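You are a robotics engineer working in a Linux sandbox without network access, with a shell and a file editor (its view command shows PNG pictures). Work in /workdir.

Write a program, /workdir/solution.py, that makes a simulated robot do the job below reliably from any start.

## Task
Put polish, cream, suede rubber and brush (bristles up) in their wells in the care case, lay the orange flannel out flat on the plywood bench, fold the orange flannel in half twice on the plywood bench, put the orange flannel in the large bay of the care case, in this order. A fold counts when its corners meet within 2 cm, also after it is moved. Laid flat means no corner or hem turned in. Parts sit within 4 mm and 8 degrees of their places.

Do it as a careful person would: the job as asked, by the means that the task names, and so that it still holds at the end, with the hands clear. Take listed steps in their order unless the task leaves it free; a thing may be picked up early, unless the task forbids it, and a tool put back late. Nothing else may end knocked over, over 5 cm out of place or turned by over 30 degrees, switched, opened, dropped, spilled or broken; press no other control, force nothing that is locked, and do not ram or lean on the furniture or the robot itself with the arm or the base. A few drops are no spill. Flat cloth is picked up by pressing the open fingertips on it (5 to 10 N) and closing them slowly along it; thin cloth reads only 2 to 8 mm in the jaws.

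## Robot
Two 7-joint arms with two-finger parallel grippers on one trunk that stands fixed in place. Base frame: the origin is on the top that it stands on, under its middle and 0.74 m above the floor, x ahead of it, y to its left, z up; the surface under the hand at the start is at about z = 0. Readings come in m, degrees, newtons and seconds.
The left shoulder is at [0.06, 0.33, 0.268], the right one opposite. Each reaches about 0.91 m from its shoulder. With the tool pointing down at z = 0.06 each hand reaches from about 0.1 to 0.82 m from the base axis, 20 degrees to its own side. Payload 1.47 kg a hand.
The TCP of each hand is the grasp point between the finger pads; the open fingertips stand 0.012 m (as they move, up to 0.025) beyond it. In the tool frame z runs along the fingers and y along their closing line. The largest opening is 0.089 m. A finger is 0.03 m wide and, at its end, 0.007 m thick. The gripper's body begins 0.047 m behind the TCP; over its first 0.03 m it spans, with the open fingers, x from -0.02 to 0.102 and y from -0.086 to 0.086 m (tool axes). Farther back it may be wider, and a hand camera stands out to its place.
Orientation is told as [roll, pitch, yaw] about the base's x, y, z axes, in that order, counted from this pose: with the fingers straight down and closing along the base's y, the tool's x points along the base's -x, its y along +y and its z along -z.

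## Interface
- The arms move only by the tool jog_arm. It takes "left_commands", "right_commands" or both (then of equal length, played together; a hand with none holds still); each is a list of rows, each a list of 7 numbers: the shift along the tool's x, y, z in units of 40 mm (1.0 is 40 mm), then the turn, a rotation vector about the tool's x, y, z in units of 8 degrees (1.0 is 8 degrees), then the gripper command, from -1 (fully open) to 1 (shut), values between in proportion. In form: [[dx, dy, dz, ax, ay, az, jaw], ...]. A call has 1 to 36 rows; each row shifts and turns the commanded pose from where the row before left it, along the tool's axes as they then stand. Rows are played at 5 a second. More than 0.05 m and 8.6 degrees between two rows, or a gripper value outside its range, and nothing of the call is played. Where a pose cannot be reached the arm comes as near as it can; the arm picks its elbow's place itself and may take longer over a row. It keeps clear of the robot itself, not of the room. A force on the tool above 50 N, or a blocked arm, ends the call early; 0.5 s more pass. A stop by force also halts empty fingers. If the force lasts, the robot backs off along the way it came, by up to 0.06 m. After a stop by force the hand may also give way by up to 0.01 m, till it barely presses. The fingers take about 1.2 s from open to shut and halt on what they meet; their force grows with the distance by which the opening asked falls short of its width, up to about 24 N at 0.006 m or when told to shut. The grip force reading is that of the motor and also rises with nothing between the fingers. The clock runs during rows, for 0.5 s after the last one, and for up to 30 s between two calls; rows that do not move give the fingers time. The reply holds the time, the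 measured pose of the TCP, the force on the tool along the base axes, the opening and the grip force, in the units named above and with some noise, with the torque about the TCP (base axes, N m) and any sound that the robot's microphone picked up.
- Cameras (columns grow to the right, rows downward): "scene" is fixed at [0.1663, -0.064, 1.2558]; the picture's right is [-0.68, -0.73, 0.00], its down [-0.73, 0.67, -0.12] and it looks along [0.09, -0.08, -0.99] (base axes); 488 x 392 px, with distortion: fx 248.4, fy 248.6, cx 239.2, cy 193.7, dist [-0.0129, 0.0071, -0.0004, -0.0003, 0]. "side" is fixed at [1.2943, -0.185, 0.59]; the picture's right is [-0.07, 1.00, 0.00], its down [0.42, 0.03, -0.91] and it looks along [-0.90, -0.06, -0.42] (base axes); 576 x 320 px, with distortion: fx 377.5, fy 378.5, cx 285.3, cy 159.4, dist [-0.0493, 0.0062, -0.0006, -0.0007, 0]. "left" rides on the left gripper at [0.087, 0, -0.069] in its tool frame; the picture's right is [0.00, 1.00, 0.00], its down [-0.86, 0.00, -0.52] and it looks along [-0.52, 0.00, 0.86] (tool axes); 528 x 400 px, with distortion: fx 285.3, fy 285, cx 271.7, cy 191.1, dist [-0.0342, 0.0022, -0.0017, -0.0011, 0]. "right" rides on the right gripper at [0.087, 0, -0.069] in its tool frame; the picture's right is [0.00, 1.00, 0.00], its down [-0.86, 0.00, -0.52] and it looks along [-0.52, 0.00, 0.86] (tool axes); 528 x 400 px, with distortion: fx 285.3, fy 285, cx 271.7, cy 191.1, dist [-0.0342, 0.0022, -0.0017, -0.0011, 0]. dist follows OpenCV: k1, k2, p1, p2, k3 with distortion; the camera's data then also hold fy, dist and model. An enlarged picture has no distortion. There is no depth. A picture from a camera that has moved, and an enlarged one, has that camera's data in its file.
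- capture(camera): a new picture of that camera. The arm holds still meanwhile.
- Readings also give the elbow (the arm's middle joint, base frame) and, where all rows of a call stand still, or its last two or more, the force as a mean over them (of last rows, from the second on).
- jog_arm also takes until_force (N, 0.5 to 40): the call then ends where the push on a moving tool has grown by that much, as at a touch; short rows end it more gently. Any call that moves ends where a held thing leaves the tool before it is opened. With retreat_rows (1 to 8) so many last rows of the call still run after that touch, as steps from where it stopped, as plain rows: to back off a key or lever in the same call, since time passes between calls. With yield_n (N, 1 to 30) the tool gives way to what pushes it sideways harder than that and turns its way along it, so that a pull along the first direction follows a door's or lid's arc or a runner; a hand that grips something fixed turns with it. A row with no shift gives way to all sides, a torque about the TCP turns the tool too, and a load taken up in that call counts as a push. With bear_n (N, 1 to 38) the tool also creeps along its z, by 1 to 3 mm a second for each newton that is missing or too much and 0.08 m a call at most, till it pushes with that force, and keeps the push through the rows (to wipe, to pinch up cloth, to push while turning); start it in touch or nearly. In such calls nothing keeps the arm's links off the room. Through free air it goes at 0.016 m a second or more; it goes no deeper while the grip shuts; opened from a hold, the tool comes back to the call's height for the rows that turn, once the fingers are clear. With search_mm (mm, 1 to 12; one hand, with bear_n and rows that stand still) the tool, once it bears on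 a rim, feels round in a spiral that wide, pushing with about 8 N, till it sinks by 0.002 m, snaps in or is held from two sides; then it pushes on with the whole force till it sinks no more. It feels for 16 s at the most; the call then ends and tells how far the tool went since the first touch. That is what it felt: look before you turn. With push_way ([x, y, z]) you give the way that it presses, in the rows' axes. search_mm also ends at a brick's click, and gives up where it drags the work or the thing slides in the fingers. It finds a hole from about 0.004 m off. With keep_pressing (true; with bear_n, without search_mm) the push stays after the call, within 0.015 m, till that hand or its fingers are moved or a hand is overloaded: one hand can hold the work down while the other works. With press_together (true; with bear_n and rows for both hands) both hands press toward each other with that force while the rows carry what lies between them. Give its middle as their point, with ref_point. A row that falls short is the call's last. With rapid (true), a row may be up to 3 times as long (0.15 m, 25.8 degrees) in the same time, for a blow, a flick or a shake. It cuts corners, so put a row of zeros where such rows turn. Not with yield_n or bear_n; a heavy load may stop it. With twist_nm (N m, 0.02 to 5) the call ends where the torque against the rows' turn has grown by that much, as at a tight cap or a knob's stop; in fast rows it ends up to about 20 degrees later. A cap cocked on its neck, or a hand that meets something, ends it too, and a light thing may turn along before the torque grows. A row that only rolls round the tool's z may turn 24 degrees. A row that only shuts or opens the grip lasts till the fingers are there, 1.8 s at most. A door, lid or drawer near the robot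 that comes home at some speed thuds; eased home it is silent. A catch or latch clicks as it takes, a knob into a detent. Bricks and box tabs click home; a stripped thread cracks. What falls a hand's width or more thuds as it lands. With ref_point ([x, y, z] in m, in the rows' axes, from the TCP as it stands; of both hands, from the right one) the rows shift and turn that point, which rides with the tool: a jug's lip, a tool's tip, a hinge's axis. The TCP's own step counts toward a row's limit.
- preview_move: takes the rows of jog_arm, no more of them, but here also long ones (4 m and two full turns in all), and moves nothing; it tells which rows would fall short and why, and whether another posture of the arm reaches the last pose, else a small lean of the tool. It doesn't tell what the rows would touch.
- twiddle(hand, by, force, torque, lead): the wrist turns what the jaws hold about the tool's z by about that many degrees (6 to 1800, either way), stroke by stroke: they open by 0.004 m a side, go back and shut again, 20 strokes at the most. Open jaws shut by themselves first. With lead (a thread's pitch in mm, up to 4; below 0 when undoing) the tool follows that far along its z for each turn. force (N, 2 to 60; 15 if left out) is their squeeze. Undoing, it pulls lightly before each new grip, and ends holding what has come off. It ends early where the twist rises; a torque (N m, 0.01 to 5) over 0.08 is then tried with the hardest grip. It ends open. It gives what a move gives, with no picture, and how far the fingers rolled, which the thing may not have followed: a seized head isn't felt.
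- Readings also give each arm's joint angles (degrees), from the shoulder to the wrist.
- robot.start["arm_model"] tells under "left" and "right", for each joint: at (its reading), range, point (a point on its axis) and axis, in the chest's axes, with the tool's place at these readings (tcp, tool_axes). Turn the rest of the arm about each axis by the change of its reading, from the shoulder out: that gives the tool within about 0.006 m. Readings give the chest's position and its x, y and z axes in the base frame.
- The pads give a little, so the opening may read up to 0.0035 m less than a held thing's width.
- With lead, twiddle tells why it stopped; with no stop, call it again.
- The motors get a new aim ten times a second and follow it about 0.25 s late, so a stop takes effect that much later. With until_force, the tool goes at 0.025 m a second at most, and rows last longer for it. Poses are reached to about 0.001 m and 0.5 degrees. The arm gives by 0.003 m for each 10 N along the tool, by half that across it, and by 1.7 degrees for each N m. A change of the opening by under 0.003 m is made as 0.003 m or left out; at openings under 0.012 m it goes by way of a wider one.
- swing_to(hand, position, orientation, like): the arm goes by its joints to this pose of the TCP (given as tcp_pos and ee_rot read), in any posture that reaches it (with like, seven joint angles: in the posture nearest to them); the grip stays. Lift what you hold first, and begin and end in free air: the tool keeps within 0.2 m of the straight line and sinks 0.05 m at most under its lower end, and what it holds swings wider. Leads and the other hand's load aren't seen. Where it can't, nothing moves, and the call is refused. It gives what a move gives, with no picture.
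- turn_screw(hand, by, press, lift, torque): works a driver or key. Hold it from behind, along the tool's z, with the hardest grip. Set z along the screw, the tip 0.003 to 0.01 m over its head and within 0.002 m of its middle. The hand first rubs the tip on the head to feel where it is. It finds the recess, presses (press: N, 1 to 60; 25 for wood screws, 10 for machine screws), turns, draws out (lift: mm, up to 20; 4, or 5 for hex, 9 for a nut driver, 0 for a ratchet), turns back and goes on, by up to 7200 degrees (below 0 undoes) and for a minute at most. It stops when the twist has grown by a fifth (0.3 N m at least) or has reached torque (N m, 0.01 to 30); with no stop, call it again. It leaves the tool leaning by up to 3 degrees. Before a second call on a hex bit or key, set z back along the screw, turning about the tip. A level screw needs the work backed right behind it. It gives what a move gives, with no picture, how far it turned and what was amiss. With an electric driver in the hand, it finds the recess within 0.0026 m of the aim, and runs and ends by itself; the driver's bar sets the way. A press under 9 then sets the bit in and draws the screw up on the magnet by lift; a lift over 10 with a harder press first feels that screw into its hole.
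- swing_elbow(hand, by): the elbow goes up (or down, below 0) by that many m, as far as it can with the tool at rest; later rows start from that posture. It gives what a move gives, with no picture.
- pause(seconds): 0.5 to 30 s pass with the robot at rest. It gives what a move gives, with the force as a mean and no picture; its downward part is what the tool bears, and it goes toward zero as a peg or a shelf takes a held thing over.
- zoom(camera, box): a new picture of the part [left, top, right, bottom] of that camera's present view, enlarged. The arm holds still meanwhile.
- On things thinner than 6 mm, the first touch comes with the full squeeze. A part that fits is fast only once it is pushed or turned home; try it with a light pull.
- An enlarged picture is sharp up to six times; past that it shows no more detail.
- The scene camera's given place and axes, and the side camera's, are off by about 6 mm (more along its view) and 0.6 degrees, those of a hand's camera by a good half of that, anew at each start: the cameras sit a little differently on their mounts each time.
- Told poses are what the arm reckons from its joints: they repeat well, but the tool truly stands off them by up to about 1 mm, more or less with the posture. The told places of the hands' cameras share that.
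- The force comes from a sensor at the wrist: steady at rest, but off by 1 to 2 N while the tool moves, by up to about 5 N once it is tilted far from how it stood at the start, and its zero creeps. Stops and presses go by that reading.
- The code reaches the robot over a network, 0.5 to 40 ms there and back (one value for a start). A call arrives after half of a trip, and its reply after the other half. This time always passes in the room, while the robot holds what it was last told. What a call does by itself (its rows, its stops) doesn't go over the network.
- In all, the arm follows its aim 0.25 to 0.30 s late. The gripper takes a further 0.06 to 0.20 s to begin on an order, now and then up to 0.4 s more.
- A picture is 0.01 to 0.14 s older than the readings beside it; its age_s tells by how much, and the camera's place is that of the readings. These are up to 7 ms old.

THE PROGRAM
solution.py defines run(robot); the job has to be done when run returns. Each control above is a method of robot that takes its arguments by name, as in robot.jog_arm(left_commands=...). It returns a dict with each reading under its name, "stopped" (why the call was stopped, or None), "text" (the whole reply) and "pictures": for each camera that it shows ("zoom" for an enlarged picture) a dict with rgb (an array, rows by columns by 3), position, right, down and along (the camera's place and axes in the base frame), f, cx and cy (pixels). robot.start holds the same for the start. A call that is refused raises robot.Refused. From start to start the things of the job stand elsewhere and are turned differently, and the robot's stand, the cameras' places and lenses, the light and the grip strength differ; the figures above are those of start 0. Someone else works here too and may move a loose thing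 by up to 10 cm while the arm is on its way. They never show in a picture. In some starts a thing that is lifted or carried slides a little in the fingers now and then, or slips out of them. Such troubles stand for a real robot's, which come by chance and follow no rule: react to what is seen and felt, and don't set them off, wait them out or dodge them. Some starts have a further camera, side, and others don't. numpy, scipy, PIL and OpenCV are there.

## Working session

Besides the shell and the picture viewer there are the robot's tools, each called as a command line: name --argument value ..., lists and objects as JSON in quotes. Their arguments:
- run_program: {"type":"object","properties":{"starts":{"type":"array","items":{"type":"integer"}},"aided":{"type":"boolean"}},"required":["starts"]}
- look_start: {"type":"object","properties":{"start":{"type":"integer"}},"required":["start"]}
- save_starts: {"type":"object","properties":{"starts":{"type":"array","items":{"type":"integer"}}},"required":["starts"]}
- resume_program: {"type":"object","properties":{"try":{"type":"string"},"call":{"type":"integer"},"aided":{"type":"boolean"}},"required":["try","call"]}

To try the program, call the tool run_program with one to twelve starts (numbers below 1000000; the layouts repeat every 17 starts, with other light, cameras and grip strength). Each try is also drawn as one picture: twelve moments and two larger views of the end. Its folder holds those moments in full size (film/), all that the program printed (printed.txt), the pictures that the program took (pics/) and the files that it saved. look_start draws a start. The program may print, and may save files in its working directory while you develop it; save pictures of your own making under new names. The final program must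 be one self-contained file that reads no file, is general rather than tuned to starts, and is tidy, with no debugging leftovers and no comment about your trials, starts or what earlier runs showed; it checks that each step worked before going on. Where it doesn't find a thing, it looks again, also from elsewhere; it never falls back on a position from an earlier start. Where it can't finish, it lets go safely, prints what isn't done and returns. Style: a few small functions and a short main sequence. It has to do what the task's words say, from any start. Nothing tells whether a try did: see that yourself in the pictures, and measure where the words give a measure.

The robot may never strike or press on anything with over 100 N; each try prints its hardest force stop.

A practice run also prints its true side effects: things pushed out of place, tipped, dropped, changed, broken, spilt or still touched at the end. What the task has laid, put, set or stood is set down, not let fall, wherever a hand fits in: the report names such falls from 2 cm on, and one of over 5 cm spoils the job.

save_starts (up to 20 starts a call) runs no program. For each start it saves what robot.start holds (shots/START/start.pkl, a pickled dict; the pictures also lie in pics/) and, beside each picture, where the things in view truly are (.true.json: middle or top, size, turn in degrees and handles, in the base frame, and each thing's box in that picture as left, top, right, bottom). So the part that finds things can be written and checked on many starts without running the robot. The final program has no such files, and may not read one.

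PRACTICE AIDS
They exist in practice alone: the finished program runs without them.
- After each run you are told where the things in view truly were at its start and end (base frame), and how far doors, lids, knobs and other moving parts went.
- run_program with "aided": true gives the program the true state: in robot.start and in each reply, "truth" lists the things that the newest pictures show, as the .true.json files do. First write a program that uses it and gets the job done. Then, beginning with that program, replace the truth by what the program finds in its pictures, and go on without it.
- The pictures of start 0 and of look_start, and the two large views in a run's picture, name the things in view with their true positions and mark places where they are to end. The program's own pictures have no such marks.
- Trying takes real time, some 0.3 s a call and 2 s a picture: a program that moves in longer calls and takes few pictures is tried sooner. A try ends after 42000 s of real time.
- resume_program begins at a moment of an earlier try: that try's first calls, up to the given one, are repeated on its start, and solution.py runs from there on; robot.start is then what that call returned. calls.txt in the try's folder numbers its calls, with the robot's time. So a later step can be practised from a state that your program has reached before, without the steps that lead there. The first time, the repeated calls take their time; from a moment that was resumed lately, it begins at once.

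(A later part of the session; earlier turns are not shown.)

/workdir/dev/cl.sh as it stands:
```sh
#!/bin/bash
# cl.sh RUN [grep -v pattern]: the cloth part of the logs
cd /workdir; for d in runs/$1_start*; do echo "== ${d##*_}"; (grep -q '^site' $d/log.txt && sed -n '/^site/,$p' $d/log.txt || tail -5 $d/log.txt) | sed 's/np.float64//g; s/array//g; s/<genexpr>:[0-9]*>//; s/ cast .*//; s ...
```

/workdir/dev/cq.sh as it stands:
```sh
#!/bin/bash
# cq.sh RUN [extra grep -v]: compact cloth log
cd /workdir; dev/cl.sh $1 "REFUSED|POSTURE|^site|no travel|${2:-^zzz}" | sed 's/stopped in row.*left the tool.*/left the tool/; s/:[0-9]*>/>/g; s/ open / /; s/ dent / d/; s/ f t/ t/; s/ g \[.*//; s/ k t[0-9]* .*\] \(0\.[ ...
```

run_program --starts '[34,36,37,43,48,50,46,38,41,49,35,45]' --aided true

```text
start 34: the program ran to its end; ended at 1067 s after 642 calls; force stops 0; side effects: none; picture: runs/062_start34/film.png
truly, at the start (base frame, m): red polish tin middle [0.272, -0.315, 0.025], turned 90.0 degrees; blue cream jar middle [0.285, 0.074, 0.02], turned -176.0 degrees; shoe brush middle [0.247, -0.17, 0.028], turned 169.0 degrees; grey suede rubber middle [0.292, -0.058, 0.024], turned -130.0 degrees; orange flannel middle [0.347, 0.228, 0.019], its own corners [[0.432, 0.246, 0.001], [0.34, 0.307, 0.001], [0.243, 0.209, 0.011], [0.421, 0.149, 0.005]], 28% lying open; plywood bench top [0.202, -0.21, 0.0], turned 90.0 degrees; large bay of the care case top [0.442, -0.233, 0.017], turned 90.0 degrees; wooden care case middle [0.442, -0.16, 0.027], turned 90.0 degrees; care kit board middle [0.387, -0.16, 0.006], turned 90.0 degrees
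truly, at the end (base frame, m): red polish tin middle [0.503, -0.093, 0.03], turned 101.0 degrees; blue cream jar middle [0.503, -0.028, 0.038], turned 148.0 degrees; shoe brush middle [0.434, -0.061, 0.033], turned 90.0 degrees; grey suede rubber middle [0.371, -0.062, 0.029], turned -90.0 degrees; orange flannel middle [0.444, -0.226, 0.021], its own corners [[0.513, -0.157, 0.022], [0.514, -0.165, 0.023], [0.514, -0.153, 0.018], [0.514, -0.155, 0.02]], 27% lying open; plywood bench top [0.202, -0.21, 0.0], turned 90.0 degrees; large bay of the care case top [0.443, -0.234, 0.017], turned 90.0 degrees

start 36: the program ran to its end; ended at 798 s after 474 calls; force stops 0; side effects: none; picture: runs/062_start36/film.png
truly, at the start (base frame, m): red polish tin middle [0.222, -0.315, 0.025], turned 90.0 degrees; blue cream jar middle [0.214, 0.078, 0.021], turned -174.0 degrees; shoe brush middle [0.222, -0.195, 0.028], turned 90.0 degrees; grey suede rubber middle [0.129, -0.071, 0.012], turned 142.0 degrees; orange flannel middle [0.283, 0.155, 0.016], its own corners [[0.351, 0.185, 0.001], [0.253, 0.227, 0.002], [0.185, 0.129, 0.01], [0.363, 0.089, 0.006]], 30% lying open; plywood bench top [0.152, -0.21, 0.0], turned 90.0 degrees; large bay of the care case top [0.392, -0.233, 0.017], turned 90.0 degrees; wooden care case middle [0.392, -0.16, 0.027], turned 90.0 degrees; care kit board middle [0.337, -0.16, 0.006], turned 90.0 degrees
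truly, at the end (base frame, m): red polish tin middle [0.455, -0.093, 0.03], turned 102.0 degrees; blue cream jar middle [0.457, -0.027, 0.038], turned -173.0 degrees; shoe brush middle [0.389, -0.059, 0.033], turned 89.0 degrees; grey suede rubber middle [0.328, -0.06, 0.029], turned 89.0 degrees; orange flannel middle [0.396, -0.222, 0.021], its own corners [[0.468, -0.156, 0.022], [0.467, -0.158, 0.023], [0.462, -0.149, 0.018], [0.464, -0.15, 0.019]], 27% lying open; plywood bench top [0.152, -0.21, 0.0], turned 90.0 degrees; large bay of the care case top [0.393, -0.232, 0.017], turned 89.0 degrees; near heel margin middle [0.166, 0.673, 0.186], turned to 77.1 degrees (shut 0.0, open 80.0); near ball margin middle [0.176, 0.779, 0.187], turned to 77.9 degrees (shut 0.0, open 80.0)
truly, parts that move: near heel margin turns from 0 (shut) to 80 (open) degrees: 77.1 at the start, 77.1 to 77.1 on the way, 77.1 at the end; near waist margin turns from 0 (shut) to 80 (open) degrees: 75.9 at the start, 75.9 to 75.9 on the way, 75.9 at the end; far heel margin turns from 0 (shut) to 80 (open) degrees: 74.5 at the start, 74.5 to 74.5 on the way, 74.5 at the end; near ball margin turns from 0 (shut) to 80 (open) degrees: 77.9 at the start, 77.9 to 77.9 on the way, 77.9 at the end; far waist margin turns from 0 (shut) to 80 (open) degrees: 74.1 at the start, 74.1 to 74.1 on the way, 74.1 at the end; far ball margin turns from 0 (shut) to 80 (open) degrees: 76.6 at the start, 76.6 to 76.6 on the way, 76.6 at the end

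start 37: the program ran to its end; ended at 1154 s after 779 calls; force stops 0; side effects: none; picture: runs/062_start37/film.png
truly, at the start (base frame, m): red polish tin middle [0.222, -0.315, 0.025], turned 90.0 degrees; blue cream jar middle [0.247, 0.051, 0.021], turned 90.0 degrees; shoe brush middle [0.222, -0.195, 0.028], turned 90.0 degrees; grey suede rubber middle [0.209, -0.022, 0.024], turned -93.0 degrees; orange flannel middle [0.318, 0.18, 0.018], its own corners [[0.406, 0.188, 0.001], [0.308, 0.244, 0.002], [0.21, 0.181, 0.002], [0.386, 0.085, 0.002]], 28% lying open; plywood bench top [0.152, -0.21, 0.0], turned 90.0 degrees; large bay of the care case top [0.392, -0.232, 0.017], turned 90.0 degrees; wooden care case middle [0.392, -0.16, 0.027], turned 90.0 degrees; care kit board middle [0.337, -0.16, 0.006], turned 90.0 degrees
truly, at the end (base frame, m): red polish tin middle [0.453, -0.093, 0.03], turned 106.0 degrees; blue cream jar middle [0.452, -0.027, 0.038], turned 89.0 degrees; shoe brush middle [0.384, -0.06, 0.033], turned 90.0 degrees; grey suede rubber middle [0.321, -0.06, 0.029], turned -90.0 degrees; orange flannel middle [0.388, -0.229, 0.021], its own corners [[0.316, -0.295, 0.023], [0.324, -0.303, 0.022], [0.321, -0.302, 0.018], [0.316, -0.291, 0.018]], 27% lying open; plywood bench top [0.152, -0.21, 0.0], turned 90.0 degrees; large bay of the care case top [0.392, -0.233, 0.017], turned 90.0 degrees
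Not finished: practice limit

start 43: the program ran to its end; ended at 1125 s after 696 calls; force stops 0; side effects: none; picture: runs/062_start43/film.png
truly, at the start (base frame, m): red polish tin middle [0.222, -0.315, 0.025], turned 90.0 degrees; blue cream jar middle [0.204, 0.063, 0.021], turned -48.0 degrees; shoe brush middle [0.222, -0.195, 0.028], turned 90.0 degrees; grey suede rubber middle [0.292, 0.062, 0.012], turned -39.0 degrees; orange flannel middle [0.336, 0.217, 0.018], its own corners [[0.413, 0.255, 0.001], [0.307, 0.289, 0.002], [0.235, 0.183, 0.003], [0.436, 0.149, 0.004]], 30% lying open; plywood bench top [0.152, -0.21, 0.0], turned 90.0 degrees; large bay of the care case top [0.392, -0.232, 0.017], turned 90.0 degrees; wooden care case middle [0.392, -0.16, 0.027], turned 90.0 degrees; care kit board middle [0.337, -0.16, 0.006], turned 90.0 degrees
truly, at the end (base frame, m): red polish tin middle [0.452, -0.092, 0.03], turned 102.0 degrees; blue cream jar middle [0.454, -0.027, 0.038], turned -56.0 degrees; shoe brush middle [0.385, -0.061, 0.033], turned 90.0 degrees; grey suede rubber middle [0.323, -0.06, 0.029], turned -90.0 degrees; orange flannel middle [0.391, -0.23, 0.021], its own corners [[0.465, -0.164, 0.023], [0.461, -0.169, 0.026], [0.464, -0.16, 0.018], [0.465, -0.163, 0.019]], 26% lying open; plywood bench top [0.152, -0.21, 0.0], turned 90.0 degrees; large bay of the care case top [0.392, -0.233, 0.017], turned 90.0 degrees

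start 48: the program ran to its end; ended at 860 s after 514 calls; force stops 0; side effects: none; picture: runs/062_start48/film.png
truly, at the start (base frame, m): red polish tin middle [0.222, -0.315, 0.025], turned 90.0 degrees; blue cream jar middle [0.195, -0.019, 0.033], turned 33.0 degrees; shoe brush middle [0.218, -0.147, 0.028], turned -133.0 degrees; grey suede rubber middle [0.24, 0.075, 0.012], turned 168.0 degrees; orange flannel middle [0.263, 0.203, 0.019], its own corners [[0.348, 0.229, 0.006], [0.242, 0.277, 0.002], [0.155, 0.143, 0.001], [0.361, 0.15, 0.003]], 30% lying open; plywood bench top [0.152, -0.21, 0.0], turned 90.0 degrees; large bay of the care case top [0.392, -0.232, 0.017], turned 90.0 degrees; wooden care case middle [0.392, -0.16, 0.027], turned 90.0 degrees; care kit board middle [0.337, -0.16, 0.006], turned 90.0 degrees
truly, at the end (base frame, m): red polish tin middle [0.451, -0.092, 0.03], turned 11.0 degrees; blue cream jar middle [0.452, -0.026, 0.038], turned 34.0 degrees; shoe brush middle [0.385, -0.059, 0.033], turned -90.0 degrees; grey suede rubber middle [0.322, -0.06, 0.029], turned 90.0 degrees; orange flannel middle [0.395, -0.224, 0.021], its own corners [[0.465, -0.157, 0.024], [0.465, -0.153, 0.021], [0.466, -0.153, 0.019], [0.463, -0.155, 0.018]], 27% lying open; plywood bench top [0.152, -0.21, 0.0], turned 90.0 degrees; large bay of the care case top [0.392, -0.233, 0.017], turned 90.0 degrees
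truly, parts that move: near heel margin turns from 0 (shut) to 80 (open) degrees: 77.1 at the start, 77.1 to 77.1 on the way, 77.1 at the end

start 50: the program ran to its end; ended at 906 s after 599 calls; force stops 0; side effects: none; picture: runs/062_start50/film.png
truly, at the start (base frame, m): red polish tin middle [0.272, -0.315, 0.025], turned 90.0 degrees; blue cream jar middle [0.192, -0.046, 0.021], turned 63.0 degrees; shoe brush middle [0.214, -0.169, 0.028], turned 13.0 degrees; grey suede rubber middle [0.33, 0.073, 0.012], turned 91.0 degrees; orange flannel middle [0.306, 0.239, 0.021], its own corners [[0.382, 0.26, 0.001], [0.273, 0.29, 0.002], [0.244, 0.266, 0.025], [0.394, 0.145, 0.003]], 23% lying open; plywood bench top [0.202, -0.21, 0.0], turned 90.0 degrees; large bay of the care case top [0.442, -0.232, 0.017], turned 90.0 degrees; wooden care case middle [0.442, -0.16, 0.027], turned 90.0 degrees; care kit board middle [0.387, -0.16, 0.006], turned 90.0 degrees
truly, at the end (base frame, m): red polish tin middle [0.514, -0.093, 0.03], turned 103.0 degrees; blue cream jar middle [0.511, -0.027, 0.038], turned 73.0 degrees; shoe brush middle [0.445, -0.062, 0.033], turned 91.0 degrees; grey suede rubber middle [0.382, -0.064, 0.029], turned 91.0 degrees; orange flannel middle [0.456, -0.227, 0.022], its own corners [[0.525, -0.152, 0.018], [0.528, -0.171, 0.025], [0.529, -0.161, 0.022], [0.53, -0.175, 0.02]], 26% lying open; plywood bench top [0.202, -0.21, 0.0], turned 90.0 degrees; large bay of the care case top [0.457, -0.234, 0.017], turned 91.0 degrees

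start 46: the program ran to its end; ended at 849 s after 507 calls; force stops 0; side effects: none; picture: runs/062_start46/film.png
truly, at the start (base frame, m): red polish tin middle [0.222, -0.315, 0.025], turned 90.0 degrees; blue cream jar middle [0.147, -0.031, 0.026], turned 64.0 degrees; shoe brush middle [0.199, -0.164, 0.028], turned 166.0 degrees; grey suede rubber middle [0.141, 0.04, 0.012], turned 168.0 degrees; orange flannel middle [0.282, 0.147, 0.019], its own corners [[0.37, 0.157, 0.001], [0.267, 0.213, 0.002], [0.181, 0.149, 0.003], [0.359, 0.062, 0.004]], 29% lying open; plywood bench top [0.152, -0.21, 0.0], turned 90.0 degrees; large bay of the care case top [0.392, -0.232, 0.017], turned 90.0 degrees; wooden care case middle [0.392, -0.16, 0.027], turned 90.0 degrees; care kit board middle [0.337, -0.16, 0.006], turned 90.0 degrees
truly, at the end (base frame, m): red polish tin middle [0.451, -0.092, 0.03], turned 105.0 degrees; blue cream jar middle [0.451, -0.026, 0.038], turned 71.0 degrees; shoe brush middle [0.383, -0.061, 0.033], turned 90.0 degrees; grey suede rubber middle [0.321, -0.061, 0.029], turned 90.0 degrees; orange flannel middle [0.396, -0.222, 0.021], its own corners [[0.468, -0.157, 0.023], [0.468, -0.155, 0.021], [0.47, -0.156, 0.019], [0.466, -0.156, 0.018]], 26% lying open; plywood bench top [0.152, -0.21, 0.0], turned 90.0 degrees; large bay of the care case top [0.392, -0.233, 0.017], turned 90.0 degrees; near heel margin middle [0.166, 0.673, 0.186], turned to 77.1 degrees (shut 0.0, open 80.0); far heel margin middle [0.108, 0.673, 0.186], turned to 74.5 degrees (shut 0.0, open 80.0)
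truly, parts that move: near heel margin turns from 0 (shut) to 80 (open) degrees: 77.1 at the start, 77.1 to 77.1 on the way, 77.1 at the end; far heel margin turns from 0 (shut) to 80 (open) degrees: 74.5 at the start, 74.5 to 74.5 on the way, 74.5 at the end

start 38: the program ran to its end; ended at 674 s after 422 calls; force stops 0; side effects: none; picture: runs/062_start38/film.png
truly, at the start (base frame, m): red polish tin middle [0.222, -0.315, 0.025], turned 90.0 degrees; blue cream jar middle [0.148, 0.053, 0.021], turned -117.0 degrees; shoe brush middle [0.222, -0.195, 0.028], turned 90.0 degrees; grey suede rubber middle [0.155, -0.044, 0.021], turned 163.0 degrees; orange flannel middle [0.32, 0.152, 0.016], its own corners [[0.392, 0.196, 0.001], [0.285, 0.228, 0.002], [0.223, 0.127, 0.023], [0.443, 0.113, 0.003]], 33% lying open; plywood bench top [0.152, -0.21, 0.0], turned 90.0 degrees; large bay of the care case top [0.392, -0.232, 0.017], turned 90.0 degrees; wooden care case middle [0.392, -0.16, 0.027], turned 90.0 degrees; care kit board middle [0.337, -0.16, 0.006], turned 90.0 degrees
truly, at the end (base frame, m): red polish tin middle [0.453, -0.093, 0.03], turned 113.0 degrees; blue cream jar middle [0.452, -0.026, 0.038], turned -118.0 degrees; shoe brush middle [0.384, -0.06, 0.033], turned 90.0 degrees; grey suede rubber middle [0.321, -0.061, 0.029], turned 90.0 degrees; orange flannel middle [0.393, -0.224, 0.021], its own corners [[0.464, -0.154, 0.021], [0.465, -0.167, 0.023], [0.465, -0.153, 0.018], [0.466, -0.156, 0.019]], 27% lying open; plywood bench top [0.152, -0.21, 0.0], turned 90.0 degrees; large bay of the care case top [0.392, -0.233, 0.017], turned 90.0 degrees; near heel margin middle [0.166, 0.673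, 0.186], turned to 77.1 degrees (shut 0.0, open 80.0); near waist margin middle [0.17, 0.726, 0.186], turned to 75.9 degrees (shut 0.0, open 80.0); far heel margin middle [0.108, 0.673, 0.186], turned to 74.5 degrees (shut 0.0, open 80.0); far waist margin middle [0.104, 0.726, 0.186], turned to 74.1 degrees (shut 0.0, open 80.0)
truly, parts that move: near heel margin turns from 0 (shut) to 80 (open) degrees: 77.1 at the start, 77.1 to 77.1 on the way, 77.1 at the end; near waist margin turns from 0 (shut) to 80 (open) degrees: 75.9 at the start, 75.9 to 75.9 on the way, 75.9 at the end; far heel margin turns from 0 (shut) to 80 (open) degrees: 74.5 at the start, 74.5 to 74.5 on the way, 74.5 at the end; far waist margin turns from 0 (shut) to 80 (open) degrees: 74.1 at the start, 74.1 to 74.1 on the way, 74.1 at the end

start 41: the program ran to its end; ended at 1154 s after 671 calls; force stops 0; side effects: none; picture: runs/062_start41/film.png
truly, at the start (base frame, m): red polish tin middle [0.272, -0.365, 0.025], turned 90.0 degrees; blue cream jar middle [0.171, -0.126, 0.02], turned -86.0 degrees; shoe brush middle [0.272, -0.245, 0.028], turned 90.0 degrees; grey suede rubber middle [0.237, 0.026, 0.012], turned 2.0 degrees; orange flannel middle [0.413, 0.148, 0.016], its own corners [[0.505, 0.155, 0.012], [0.412, 0.21, 0.001], [0.284, 0.132, 0.005], [0.447, 0.062, 0.001]], 31% lying open; plywood bench top [0.202, -0.26, 0.0], turned 90.0 degrees; large bay of the care case top [0.442, -0.282, 0.017], turned 90.0 degrees; care kit board middle [0.387, -0.21, 0.006], turned 90.0 degrees; wooden care case middle [0.442, -0.21, 0.027], turned 90.0 degrees
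truly, at the end (base frame, m): red polish tin middle [0.504, -0.141, 0.03], turned 104.0 degrees; blue cream jar middle [0.504, -0.076, 0.038], turned -105.0 degrees; shoe brush middle [0.435, -0.11, 0.033], turned 91.0 degrees; grey suede rubber middle [0.373, -0.111, 0.029], turned 91.0 degrees; orange flannel middle [0.377, 0.149, 0.002], its own corners [[0.516, 0.294, 0.001], [0.523, 0.064, 0.001], [0.271, 0.05, 0.022], [0.28, 0.283, 0.012]], 81% lying open; plywood bench top [0.202, -0.26, 0.0], turned 90.0 degrees; large bay of the care case top [0.443, -0.283, 0.017], turned 90.0 degrees
truly, parts that move: near waist margin turns from 0 (shut) to 80 (open) degrees: 75.9 at the start, 75.9 to 75.9 on the way, 75.9 at the end
Not finished: practice limit

start 49: the program ran to its end; ended at 710 s after 438 calls; force stops 0; side effects: none; picture: runs/062_start49/film.png
truly, at the start (base frame, m): red polish tin middle [0.222, -0.315, 0.025], turned 90.0 degrees; blue cream jar middle [0.176, 0.072, 0.021], turned 153.0 degrees; shoe brush middle [0.222, -0.195, 0.028], turned 90.0 degrees; grey suede rubber middle [0.158, -0.056, 0.021], turned -136.0 degrees; orange flannel middle [0.287, 0.219, 0.02], its own corners [[0.368, 0.234, 0.005], [0.283, 0.296, 0.002], [0.268, 0.214, 0.044], [0.347, 0.147, 0.004]], 22% lying open; large bay of the care case top [0.392, -0.232, 0.017], turned 90.0 degrees; wooden care case middle [0.392, -0.16, 0.027], turned 90.0 degrees; care kit board middle [0.337, -0.16, 0.006], turned 90.0 degrees
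truly, at the end (base frame, m): red polish tin middle [0.453, -0.092, 0.03], turned 111.0 degrees; blue cream jar middle [0.452, -0.028, 0.038], turned 149.0 degrees; shoe brush middle [0.384, -0.061, 0.033], turned 90.0 degrees; grey suede rubber middle [0.322, -0.061, 0.029], turned -90.0 degrees; orange flannel middle [0.392, -0.228, 0.021], its own corners [[0.465, -0.16, 0.021], [0.469, -0.166, 0.02], [0.464, -0.159, 0.018], [0.465, -0.167, 0.025]], 26% lying open; plywood bench top [0.152, -0.21, 0.0], turned 90.0 degrees; large bay of the care case top [0.392, -0.233, 0.017], turned 90.0 degrees; near heel margin middle [0.166, 0.673, 0.186], turned to 77.1 degrees (shut 0.0, open 80.0); near waist margin middle [0.17, 0.726, 0.186], turned to 75.9 degrees (shut 0.0, open 80.0); far heel margin middle [0.108, 0.673, 0.186], turned to 74.5 degrees (shut 0.0, open 80.0); near ball margin middle [0.176, 0.779, 0.187], turned to 77.9 degrees (shut 0.0, open 80.0); far waist margin middle [0.104, 0.726, 0.186], turned to 74.1 degrees (shut 0.0, open 80.0); far ball margin middle [0.1, 0.779, 0.186], turned to 76.6 degrees (shut 0.0, open 80.0)
truly, parts that move: near heel margin turns from 0 (shut) to 80 (open) degrees: 77.1 at the start, 77.1 to 77.1 on the way, 77.1 at the end; near waist margin turns from 0 (shut) to 80 (open) degrees: 75.9 at the start, 75.9 to 75.9 on the way, 75.9 at the end; far heel margin turns from 0 (shut) to 80 (open) degrees: 74.5 at the start, 74.5 to 74.5 on the way, 74.5 at the end; near ball margin turns from 0 (shut) to 80 (open) degrees: 77.9 at the start, 77.9 to 77.9 on the way, 77.9 at the end; far waist margin turns from 0 (shut) to 80 (open) degrees: 74.1 at the start, 74.1 to 74.1 on the way, 74.1 at the end; far ball margin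 turns from 0 (shut) to 80 (open) degrees: 76.6 at the start, 76.6 to 76.6 on the way, 76.6 at the end

start 35: the program ran to its end; ended at 789 s after 487 calls; force stops 0; side effects: none; picture: runs/062_start35/film.png
truly, at the start (base frame, m): red polish tin middle [0.222, -0.365, 0.025], turned 90.0 degrees; blue cream jar middle [0.134, -0.107, 0.021], turned 119.0 degrees; shoe brush middle [0.153, -0.213, 0.026], turned 161.0 degrees; grey suede rubber middle [0.153, 0.005, 0.012], turned 36.0 degrees; orange flannel middle [0.257, 0.154, 0.018], its own corners [[0.348, 0.184, 0.013], [0.241, 0.222, 0.001], [0.165, 0.089, 0.001], [0.339, 0.09, 0.002]], 26% lying open; plywood bench top [0.152, -0.26, 0.0], turned 90.0 degrees; large bay of the care case top [0.392, -0.282, 0.017], turned 90.0 degrees; wooden care case middle [0.392, -0.21, 0.027], turned 90.0 degrees; care kit board middle [0.337, -0.21, 0.006], turned 90.0 degrees
truly, at the end (base frame, m): red polish tin middle [0.453, -0.142, 0.03], turned 141.0 degrees; blue cream jar middle [0.452, -0.075, 0.038], turned 121.0 degrees; shoe brush middle [0.384, -0.109, 0.033], turned -89.0 degrees; grey suede rubber middle [0.323, -0.11, 0.029], turned 90.0 degrees; orange flannel middle [0.393, -0.276, 0.021], its own corners [[0.466, -0.211, 0.025], [0.465, -0.214, 0.027], [0.462, -0.206, 0.018], [0.463, -0.204, 0.02]], 26% lying open; plywood bench top [0.152, -0.26, 0.0], turned 90.0 degrees; large bay of the care case top [0.392, -0.282, 0.017], turned 90.0 degrees; far heel margin middle [0.108, 0.623, 0.186], turned to 74.5 degrees (shut 0.0, open 80.0)
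truly, parts that move: far heel margin turns from 0 (shut) to 80 (open) degrees: 74.5 at the start, 74.5 to 74.5 on the way, 74.5 at the end

start 45: the program ran to its end; ended at 826 s after 493 calls; force stops 0; side effects: none; picture: runs/062_start45/film.png
truly, at the start (base frame, m): red polish tin middle [0.222, -0.315, 0.025], turned 90.0 degrees; blue cream jar middle [0.13, -0.108, 0.021], turned -84.0 degrees; shoe brush middle [0.222, -0.195, 0.028], turned 90.0 degrees; grey suede rubber middle [0.125, -0.019, 0.012], turned 5.0 degrees; orange flannel middle [0.381, 0.199, 0.017], its own corners [[0.472, 0.214, 0.001], [0.364, 0.272, 0.002], [0.271, 0.184, 0.001], [0.473, 0.125, 0.003]], 32% lying open; plywood bench top [0.152, -0.21, 0.0], turned 90.0 degrees; large bay of the care case top [0.392, -0.232, 0.017], turned 90.0 degrees; wooden care case middle [0.392, -0.16, 0.027], turned 90.0 degrees; care kit board middle [0.337, -0.16, 0.006], turned 90.0 degrees
truly, at the end (base frame, m): red polish tin middle [0.453, -0.092, 0.03], turned 113.0 degrees; blue cream jar middle [0.453, -0.027, 0.038], turned -89.0 degrees; shoe brush middle [0.384, -0.06, 0.033], turned 90.0 degrees; grey suede rubber middle [0.322, -0.06, 0.029], turned 91.0 degrees; orange flannel middle [0.396, -0.224, 0.021], its own corners [[0.467, -0.158, 0.024], [0.466, -0.156, 0.021], [0.466, -0.155, 0.019], [0.464, -0.154, 0.018]], 26% lying open; plywood bench top [0.152, -0.21, 0.0], turned 90.0 degrees; large bay of the care case top [0.392, -0.233, 0.017], turned 90.0 degrees; near heel margin middle [0.166, 0.673, 0.186], turned to 77.1 degrees (shut 0.0, open 80.0); far heel margin middle [0.108, 0.673, 0.186], turned to 74.5 degrees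 (shut 0.0, open 80.0)
truly, parts that move: near heel margin turns from 0 (shut) to 80 (open) degrees: 77.1 at the start, 77.1 to 77.1 on the way, 77.1 at the end; far heel margin turns from 0 (shut) to 80 (open) degrees: 74.5 at the start, 74.5 to 74.5 on the way, 74.5 at the end
```

```bash
cd /workdir; dev/cq.sh 062
```

```text
== start34 
#0 t473 [208,175] d64 r28 0.27 F15-d0 l=5.8 r1=1.5 [2.7,2.4] sp 125>137 
#1 t537 [284,247] d70 r21 0.65 F1-c0> l=2.0 r=0.8 [2.7,2.4] sp 158>182 
#2 t600 [267,264] d12 r18 0.79 F1-d0< l=0.9 r=1.0 [2.4,2.7] sp 179>185 
#3 t659 [268,265] d15 r26 0.80 F5-c0< l=0.8 r=0.9 [2.0,2.4] sp 170>176 
#4 t719 [269,268] d25 r22 0.76 F1-d0< l=0.8 r=1.0 [2.4,2.7] sp 181>187 
#5 t777 [299,268] d5 r17 0.92 b1-c1 l=1.2 r=0.8 [2.7,2.7] EDGE 
#6 t831 [297,240] d6 r10 0.85 
#7 t860 [300,297] d4 r6 [0] 1.00  l=1.3 r=0.8 [2.7,2.7] 
#8 t913 [300,152] d6 r5 [1] 0.52  
#9 t934 [298,152] d6 r9 [1] 0.52 faces 0.0027 
#10 t963 [151,149] d4 r13 [2] 0.26 G 8  
#11 t985 [151,150] d5 r12 [2] 0.27 G 8 
#12 t1004 [152,148] d5 r12 [2] 0.26 G 10 faces 0.0044 
#13 t1063 [147,146] d5 r2 [2] 0.27 G 13 END t1067 0.27 G 13 [[0,1,22],[-5,-5,23],[3,3,18],[2,2,20]] 
== start35 
#0 t301 [227,157] d61 r24 0.26 F4-d1 l1=5.0 r=1.1 [2.4,2.0] sp 110>116 
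#1 t365 [292,200] d41 r22 0.56 F1-c2 l=2.0 r=2.9 [2.4,2.4] sp 133>211 
#2 t440 [271,255] d20 r9 0.73 F2-d0< l=2.1 r=1.0 [2.4,2.4] sp 148>154 
#3 t498 [299,268] d38 r9 0.87 b0-c1 l=1.4 r=1.0 [2.4,2.8] EDGE 
#4 t551 [298,240] d8 r8 0.84 
#5 t581 [300,298] d8 r8 [0] 1.00  l=1.2 r=1.0 [2.4,2.4] 
#6 t634 [301,152] d7 r3 [1] 0.51  
#7 t655 [299,152] d9 r8 [1] 0.51 faces 0.0028 
#8 t685 [153,150] d6 r13 [2] 0.27 G 12  
#9 t708 [152,150] d5 r13 [2] 0.26 G 12 
#10 t726 [153,148] d6 r13 [2] 0.26 G 15 faces 0.0044 
#11 t786 [147,145] d5 r3 [2] 0.26 G 12 END t790 0.26 G 12 [[0,-3,25],[-3,-4,27],[1,3,18],[3,4,20]] 
== start36 
#0 t302 [204,177] d79 r23 0.30 F7-d7 l=6.0 r1=2.5 [6.5,2.2] sp 126>144 
#1 t370 [274,230] d80 r21 0.57 F8-c0< l=2.1 r=1.2 [2.2,2.5] sp 142>202 
#2 t442 [288,253] d29 r23 0.75 F6-d0< l=1.7 r=1.3 [2.5,2.5] sp 147>159 
#3 t506 [295,269] d39 r18 0.87 b3-c1 l=1.9 r=1.4 [2.9,2.9] EDGE 
#4 t560 [296,239] d8 r9 0.85 
#5 t589 [299,297] d8 r8 [0] 0.99  l=1.6 r=1.4 [2.9,2.9] 
#6 t642 [299,152] d7 r4 [1] 0.51  
#7 t663 [297,151] d12 r8 [1] 0.52 faces 0.0029 
#8 t693 [153,152] d6 r9 [2] 0.27 G 5  
#9 t716 [153,152] d6 r10 [2] 0.27 G 6 
#10 t735 [152,150] d6 r10 [2] 0.26 G 10 faces 0.0047 
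#11 t794 [150,147] d6 r4 [2] 0.27 G 11 END t798 0.27 G 11 [[0,-4,22],[-2,-5,23],[1,5,18],[1,3,19]] 
== start37 
#0 t234 [209,173] d62 r30 0.28 F12-d2 l=4.5 r=1.2 [2.3,2.1] sp 134>152 
#1 t300 [270,268] d62 r16 0.69 b1-c0< l=1.3 r=1.1 [2.3,2.8] sp 179>221 
#2 t370 [302,268] d10 r4 0.87 a0-d0 l=1.6 r=1.0 [2.8,2.8] EDGE 
#3 t424 [297,239] d6 r5 0.82 
#4 t452 [301,297] d8 r5 [0] 1.00  l=1.5 r=1.2 [2.8,2.8] 
#5 t505 [302,153] d6 r3 [1] 0.52  
#6 t526 [301,154] d8 r3 [1] 0.51 
#7 t547 [301,154] d8 r3 [1] 0.50 
#8 t569 [300,154] d8 r3 [1] 0.51 
#9 t590 [301,154] d8 r3 [1] 0.51 
#10 t611 [301,154] d8 r3 [1] 0.51 MISHAP t611 >slide_to_edge:1402 [0.0888,0.0405] 
#11 t614 [301,154] d8 r3 [1] 0.51  
#12 t634 [301,154] d8 r3 [1] 0.51 
#13 t654 [300,155] d8 r3 [1] 0.51 
#14 t674 [301,154] d8 r3 [1] 0.51 
#15 t695 [300,154] d8 r3 [1] 0.51 
#16 t716 [301,154] d8 r3 [1] 0.51 MISHAP t716 >slide_to_edge:1402 [0.0888,0.0405] 
#17 t720 [300,154] d8 r3 [1] 0.51  
#18 t744 [297,153] d8 r9 [1] 0.52 
#19 t759 [297,153] d8 r9 [1] 0.52 
#20 t775 [297,153] d8 r9 [1] 0.52 
#21 t791 [297,153] d8 r9 [1] 0.52 faces 0.0028 
#22 t821 [154,152] d6 r7 [2] 0.27 G 6  
#23 t844 [152,151] d5 r10 [2] 0.27 G 8 
#24 t863 [152,152] d5 r11 [2] 0.27 G 12 
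#25 t881 [152,151] d5 r12 [2] 0.27 G 13 
#26 t898 [152,152] d5 r11 [2] 0.27 G 13 
#27 t915 [152,152] d5 r11 [2] 0.27 G 13 MISHAP t915 >slide_to_edge:1402 [0.0888,0.0405] 
#28 t938 [152,151] d5 r11 [2] 0.27 G 13  
#29 t959 [153,152] d8 r9 [2] 0.27 G 15 
#30 t976 [153,152] d8 r10 [2] 0.27 G 15 
#31 t992 [152,152] d8 r10 [2] 0.27 G 16 
#32 t1009 [152,152] d8 r10 [2] 0.27 G 16 
#33 t1025 [152,152] d8 r10 [2] 0.27 G 16 MISHAP t1025 >slide_to_edge:1402 [0.0888,0.0888] 
#34 t1047 [153,152] d8 r9 [2] 0.27 G 16  
#35 t1071 [154,152] d6 r12 [2] 0.27 G 10 
#36 t1090 [153,150] d6 r11 [2] 0.27 G 10 faces 0.0048 
#37 t1150 [155,147] d8 r5 [2] 0.27 G 15 END t1154 0.27 G 15 [[0,4,23],[0,-7,22],[-2,-4,18],[2,7,18]] 
== start38 
#0 t266 [194,187] d56 r25 0.33 F6-d1 l=7.8 r1=1.4 [3.6,2.4] sp 121>133 
#1 t333 [295,258] d62 r19 0.73 STOP t 363.1 left the tool xb1-c0 l=1.3 r=0.9 [0.0,2.7] MISHAP t363 flatten>spread>spread>hang_up>pinch>pinch>go:1104 [0.0,0.0027] 
#2 t378 [293,284] d46 r22 0.83 b1-c5 l=1.3 r=1.2 [2.7,2.7] EDGE 
#3 t432 [294,237] d7 r6 0.81 
#4 t463 [299,297] d7 r6 [0] 1.00  l=1.1 r=1.2 [2.7,2.7] 
#5 t520 [301,151] d6 r5 [1] 0.52  
#6 t540 [296,151] d13 r16 [1] 0.51 faces 0.0027 
#7 t570 [152,150] d6 r14 [2] 0.27 G 12  
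#8 t592 [152,151] d5 r11 [2] 0.27 G 12 
#9 t611 [151,149] d7 r12 [2] 0.26 G 15 faces 0.0044 
#10 t671 [148,148] d6 r3 [2] 0.27 G 15 END t674 0.27 G 15 [[2,3,21],[-7,-7,23],[3,3,18],[2,0,19]] 
== start41 
#0 t400 [239,177] d91 r26 0.31 F6-F2 l=6.5 r=3.9 [5.7,2.1] sp 141>171 
#1 t463 [267,188] d70 r24 0.47 b1-c0 l=1.3 r=2.4 [2.3,2.3] sp 211>247 
#2 t532 [300,268] d15 r10 0.88 xa1-d2 l=1.6 r=2.7 a1-d2 l=1.2 r=2.5 [2.3,2.3] sp 233>245 
#3 t611 [300,267] d29 r16 0.86 xb1-c1 l=1.5 r=2.5 empty34 [0.0,2.1] b1-c1 l=1.6 r=2.6 [2.3,2.1] sp 242>272 STOP t 681.2 left the tool MISHAP t684 flatten>spread>spread>go:1104 [0.0023,0.0] 
#4 t699 [296,266] d24 r21 0.88 d1-F0< l=1.3 r1=2.9 [2.3,3.1] sp 174>174 
#5 t760 [270,269] d16 r18 0.79 a0-F1> l=1.4 r=2.7 [2.9,2.3] sp 178>190 
#6 t826 [279,269] d22 r10 0.82 d0-F1> l=1.4 r=2.4 [2.9,2.1] sp 181>187 
#7 t892 [267,262] d12 r10 0.77 a1-F1< l=1.2 r=3.5 [2.1,2.9] sp 174>186 
#8 t963 [275,259] d13 r11 0.75 d0-F1> l=1.4 r=2.5 [2.9,2.3] sp 182>194 
#9 t1026 [270,269] d7 r12 0.81 a0-F0> l=1.1 r=2.5 [2.9,2.3] sp 179>191 
#10 t1088 [280,269] d14 r18 0.82 d0-F1> l=1.4 r=2.6 [2.9,2.3] sp 183>195 
#11 t1150 [268,268] d6 r12 0.81 END t1154 0.81 
== start43 
#0 t314 [196,190] d72 r25 0.30 F11-d1 l=7.4 r=0.3 [2.3,2.3] sp 132>138 
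#1 t376 [292,267] d64 r21 0.73 b1-c2> l=1.1 r=1.6 [2.1,2.9] sp 138>192 MISHAP t439 flatten>spread>spread>go:1104 [0.0,0.0029] 
#2 t456 [268,258] d20 r11 0.73 a0-d0> l=1.3 r=1.4 [2.9,4.4] sp 181>193 
#3 t521 [268,268] d7 r5 0.81 b0-c0< l=1.1 r=0.3 [2.3,4.4] sp 179>185 
#4 t582 [275,271] d17 r11 0.81 a0-d0< l=1.0 r=0.2 [2.3,2.9] sp 183>225 
#5 t652 [299,270] d5 r8 0.91 b0-c1 l=1.2 r=0.3 [2.3,2.3] EDGE 
#6 t701 [297,238] d4 r7 0.85 
#7 t731 [300,297] d6 r10 [0] 1.00  l=0.9 r=0.4 [2.3,2.9] 
#8 t786 [300,151] d6 r5 [1] 0.51  
#9 t806 [300,152] d6 r5 [1] 0.50 
#10 t826 [300,152] d6 r6 [1] 0.50 
#11 t848 [300,152] d6 r5 [1] 0.50 
#12 t869 [300,152] d6 r5 [1] 0.50 
#13 t891 [299,153] d7 r5 [1] 0.51 MISHAP t891 >slide_to_edge:1402 [0.0889,0.0395] 
#14 t895 [298,153] d6 r6 [1] 0.51  
#15 t915 [300,153] d7 r5 [1] 0.51 
#16 t936 [300,153] d7 r5 [1] 0.50 
#17 t956 [300,153] d7 r5 [1] 0.51 
#18 t976 [297,152] d6 r10 [1] 0.52 faces 0.0029 
#19 t1006 [151,151] d10 r11 [2] 0.26 G 8  
#20 t1028 [150,150] d10 r10 [2] 0.26 G 9 
#21 t1044 [151,150] d9 r11 [2] 0.26 G 9 
#22 t1062 [151,149] d10 r10 [2] 0.27 G 10 faces 0.0044 
#23 t1121 [148,145] d5 r3 [2] 0.26 G 12 END t1125 0.26 G 12 [[1,-1,23],[-5,-2,26],[3,3,18],[2,0,19]] 
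== start45 
#0 t268 [206,179] d55 r28 0.32 F8-d0 l1=7.8 r=1.3 [3.2,1.9] sp 115>115 
#1 t331 [308,241] d64 r19 0.62 F1-c0< l=1.9 r=1.4 [3.2,2.9] sp 160>166 
#2 t398 [280,241] d22 r22 0.70 F2-d0< l=2.2 r=1.1 [1.9,2.4] sp 135>135 
#3 t457 [285,274] d48 r21 0.74 b0-c0< l=1.4 r=1.4 [2.4,2.9] sp 147>237 
#4 t538 [299,269] d20 r6 0.87 a0-d1 l=1.5 r=1.2 [2.9,2.9] EDGE 
#5 t589 [296,237] d5 r9 0.83 
#6 t619 [300,298] d5 r6 [0] 1.00  l=1.5 r=1.1 [2.9,2.9] 
#7 t673 [300,151] d5 r3 [1] 0.52  
#8 t694 [295,152] d10 r15 [1] 0.51 faces 0.0029 
#9 t723 [153,151] d4 r8 [2] 0.27 G 6  
#10 t746 [152,151] d5 r8 [2] 0.27 G 6 
#11 t764 [153,148] d6 r8 [2] 0.26 G 9 faces 0.0043 
#12 t822 [149,146] d4 r4 [2] 0.26 G 8 END t826 0.26 G 8 [[-1,-2,24],[0,0,21],[1,0,19],[0,2,18]] 
== start46 
#0 t282 [199,177] d47 r27 0.29 F10-d1 l=5.3 r=1.9 [2.8,2.8] sp 127>145 
#1 t345 [281,199] d40 r18 0.52 empty34 [0.0,2.8] b2-F0 l1=2.2 r1=2.7 [5.2,2.8] sp 112>148 
#2 t422 [297,254] d46 r21 0.75 a0-F1< l=1.0 r=3.1 [2.4,2.4] sp 163>175 
#3 t488 [298,270] d38 r17 0.88 xb1-c1 l=1.2 r=2.0 b1-c1 l=1.3 r=2.1 [2.4,2.4] 
#4 t565 [300,269] d4 r8 0.90 a1-d0 l=1.3 r=1.8 [2.8,2.8] EDGE 
#5 t613 [298,240] d5 r6 0.83 
#6 t640 [301,298] d7 r7 [0] 1.00  l=1.2 r=1.7 [2.8,2.4] 
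#7 t695 [300,152] d6 r4 [1] 0.52  
#8 t716 [297,152] d6 r7 [1] 0.51 faces 0.0028 
#9 t745 [153,153] d5 r6 [2] 0.27 G 9  
#10 t768 [153,153] d6 r5 [2] 0.27 G 8 
#11 t787 [153,152] d6 r5 [2] 0.27 G 9 faces 0.0043 
#12 t845 [149,147] d5 r3 [2] 0.26 G 5 END t848 0.26 G 5 [[-1,-1,23],[1,1,21],[1,-1,19],[-1,1,18]] 
== start48 
#0 t316 [199,198] d84 r26 0.31 F9-d2 l=4.9 r1=1.3 [3.3,2.2] sp 121>127 
#1 t379 [307,192] d37 r19 0.59 F1-c1 l=1.7 r=2.0 [3.3,3.0] sp 128>188 
#2 t449 [266,234] d17 r10 0.66 F1-d0< l=1.9 r=1.3 [3.0,3.0] sp 133>145 
#3 t508 [293,272] d85 r21 0.75 b1-c1 l=1.4 r=1.2 [3.3,3.0] sp 236>242 
#4 t569 [299,269] d21 r16 0.86 a0-d0 l=1.2 r=1.3 [2.2,3.0] EDGE 
#5 t620 [296,234] d13 r13 0.82 
#6 t651 [300,299] d14 r15 [0] 0.99  l=1.1 r=1.2 [3.0,3.0] 
#7 t704 [300,150] d5 r14 [1] 0.53  
#8 t725 [299,151] d12 r12 [1] 0.50 faces 0.003 
#9 t754 [153,152] d5 r7 [2] 0.27 G 8  
#10 t778 [153,152] d5 r7 [2] 0.27 G 8 
#11 t797 [152,151] d7 r7 [2] 0.26 G 10 faces 0.0044 
#12 t856 [148,145] d4 r3 [2] 0.27 G 7 END t860 0.27 G 7 [[-2,-2,24],[1,1,21],[2,0,19],[-2,1,18]] 
== start49 
#0 t286 [191,161] d74 r24 0.22 F15-F16 l=4.1 r=2.4 [2.5,3.2] sp 140>182 
#1 t354 [274,271] d105 r20 0.64 a6-b1< l1=1.4 r=1.2 [2.5,2.9] sp 178>202 
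#2 t418 [297,267] d18 r6 0.88 d1-c0 l=1.1 r=1.2 [2.9,2.9] EDGE 
#3 t476 [296,238] d4 r6 0.83 
#4 t504 [300,297] d7 r4 [0] 1.00  l=1.3 r=1.5 [2.9,2.5] 
#5 t555 [299,151] d5 r3 [1] 0.53  
#6 t576 [297,151] d7 r9 [1] 0.51 faces 0.0029 
#7 t606 [155,149] d7 r11 [2] 0.27 G 9  
#8 t628 [152,152] d6 r7 [2] 0.27 G 10 
#9 t647 [153,150] d6 r8 [2] 0.27 G 10 faces 0.0044 
#10 t707 [150,143] d6 r4 [2] 0.26 G 11 END t710 0.26 G 11 [[2,3,21],[0,-4,20],[2,4,18],[-3,-2,25]] 
== start50 
#0 t536 [191,159] d76 r23 0.23 F18-d1/45/0 l1=7.2 r2=2.0 [2.8,2.1] sp 114>186 
#1 t614 [290,285] d35 r20 0.86 b1-a0 l=1.4 r=1.1 [2.1,2.4] EDGE 
#2 t670 [297,235] d12 r10 0.82 
#3 t698 [299,293] d10 r6 [0] 0.99  l=1.6 r=1.1 [2.8,2.8] 
#4 t750 [300,151] d8 r2 [1] 0.51  
#5 t772 [297,151] d8 r5 [1] 0.52 faces 0.0028 
#6 t802 [151,147] d6 r12 [2] 0.27 G 11  
#7 t825 [150,149] d5 r12 [2] 0.27 G 11 
#8 t844 [150,147] d5 r12 [2] 0.27 G 12 faces 0.0046 
#9 t902 [150,147] d7 r4 [2] 0.26 G 24 END t906 0.26 G 24 [[7,11,18],[-4,-4,25],[3,2,22],[-6,-9,20]] 
```

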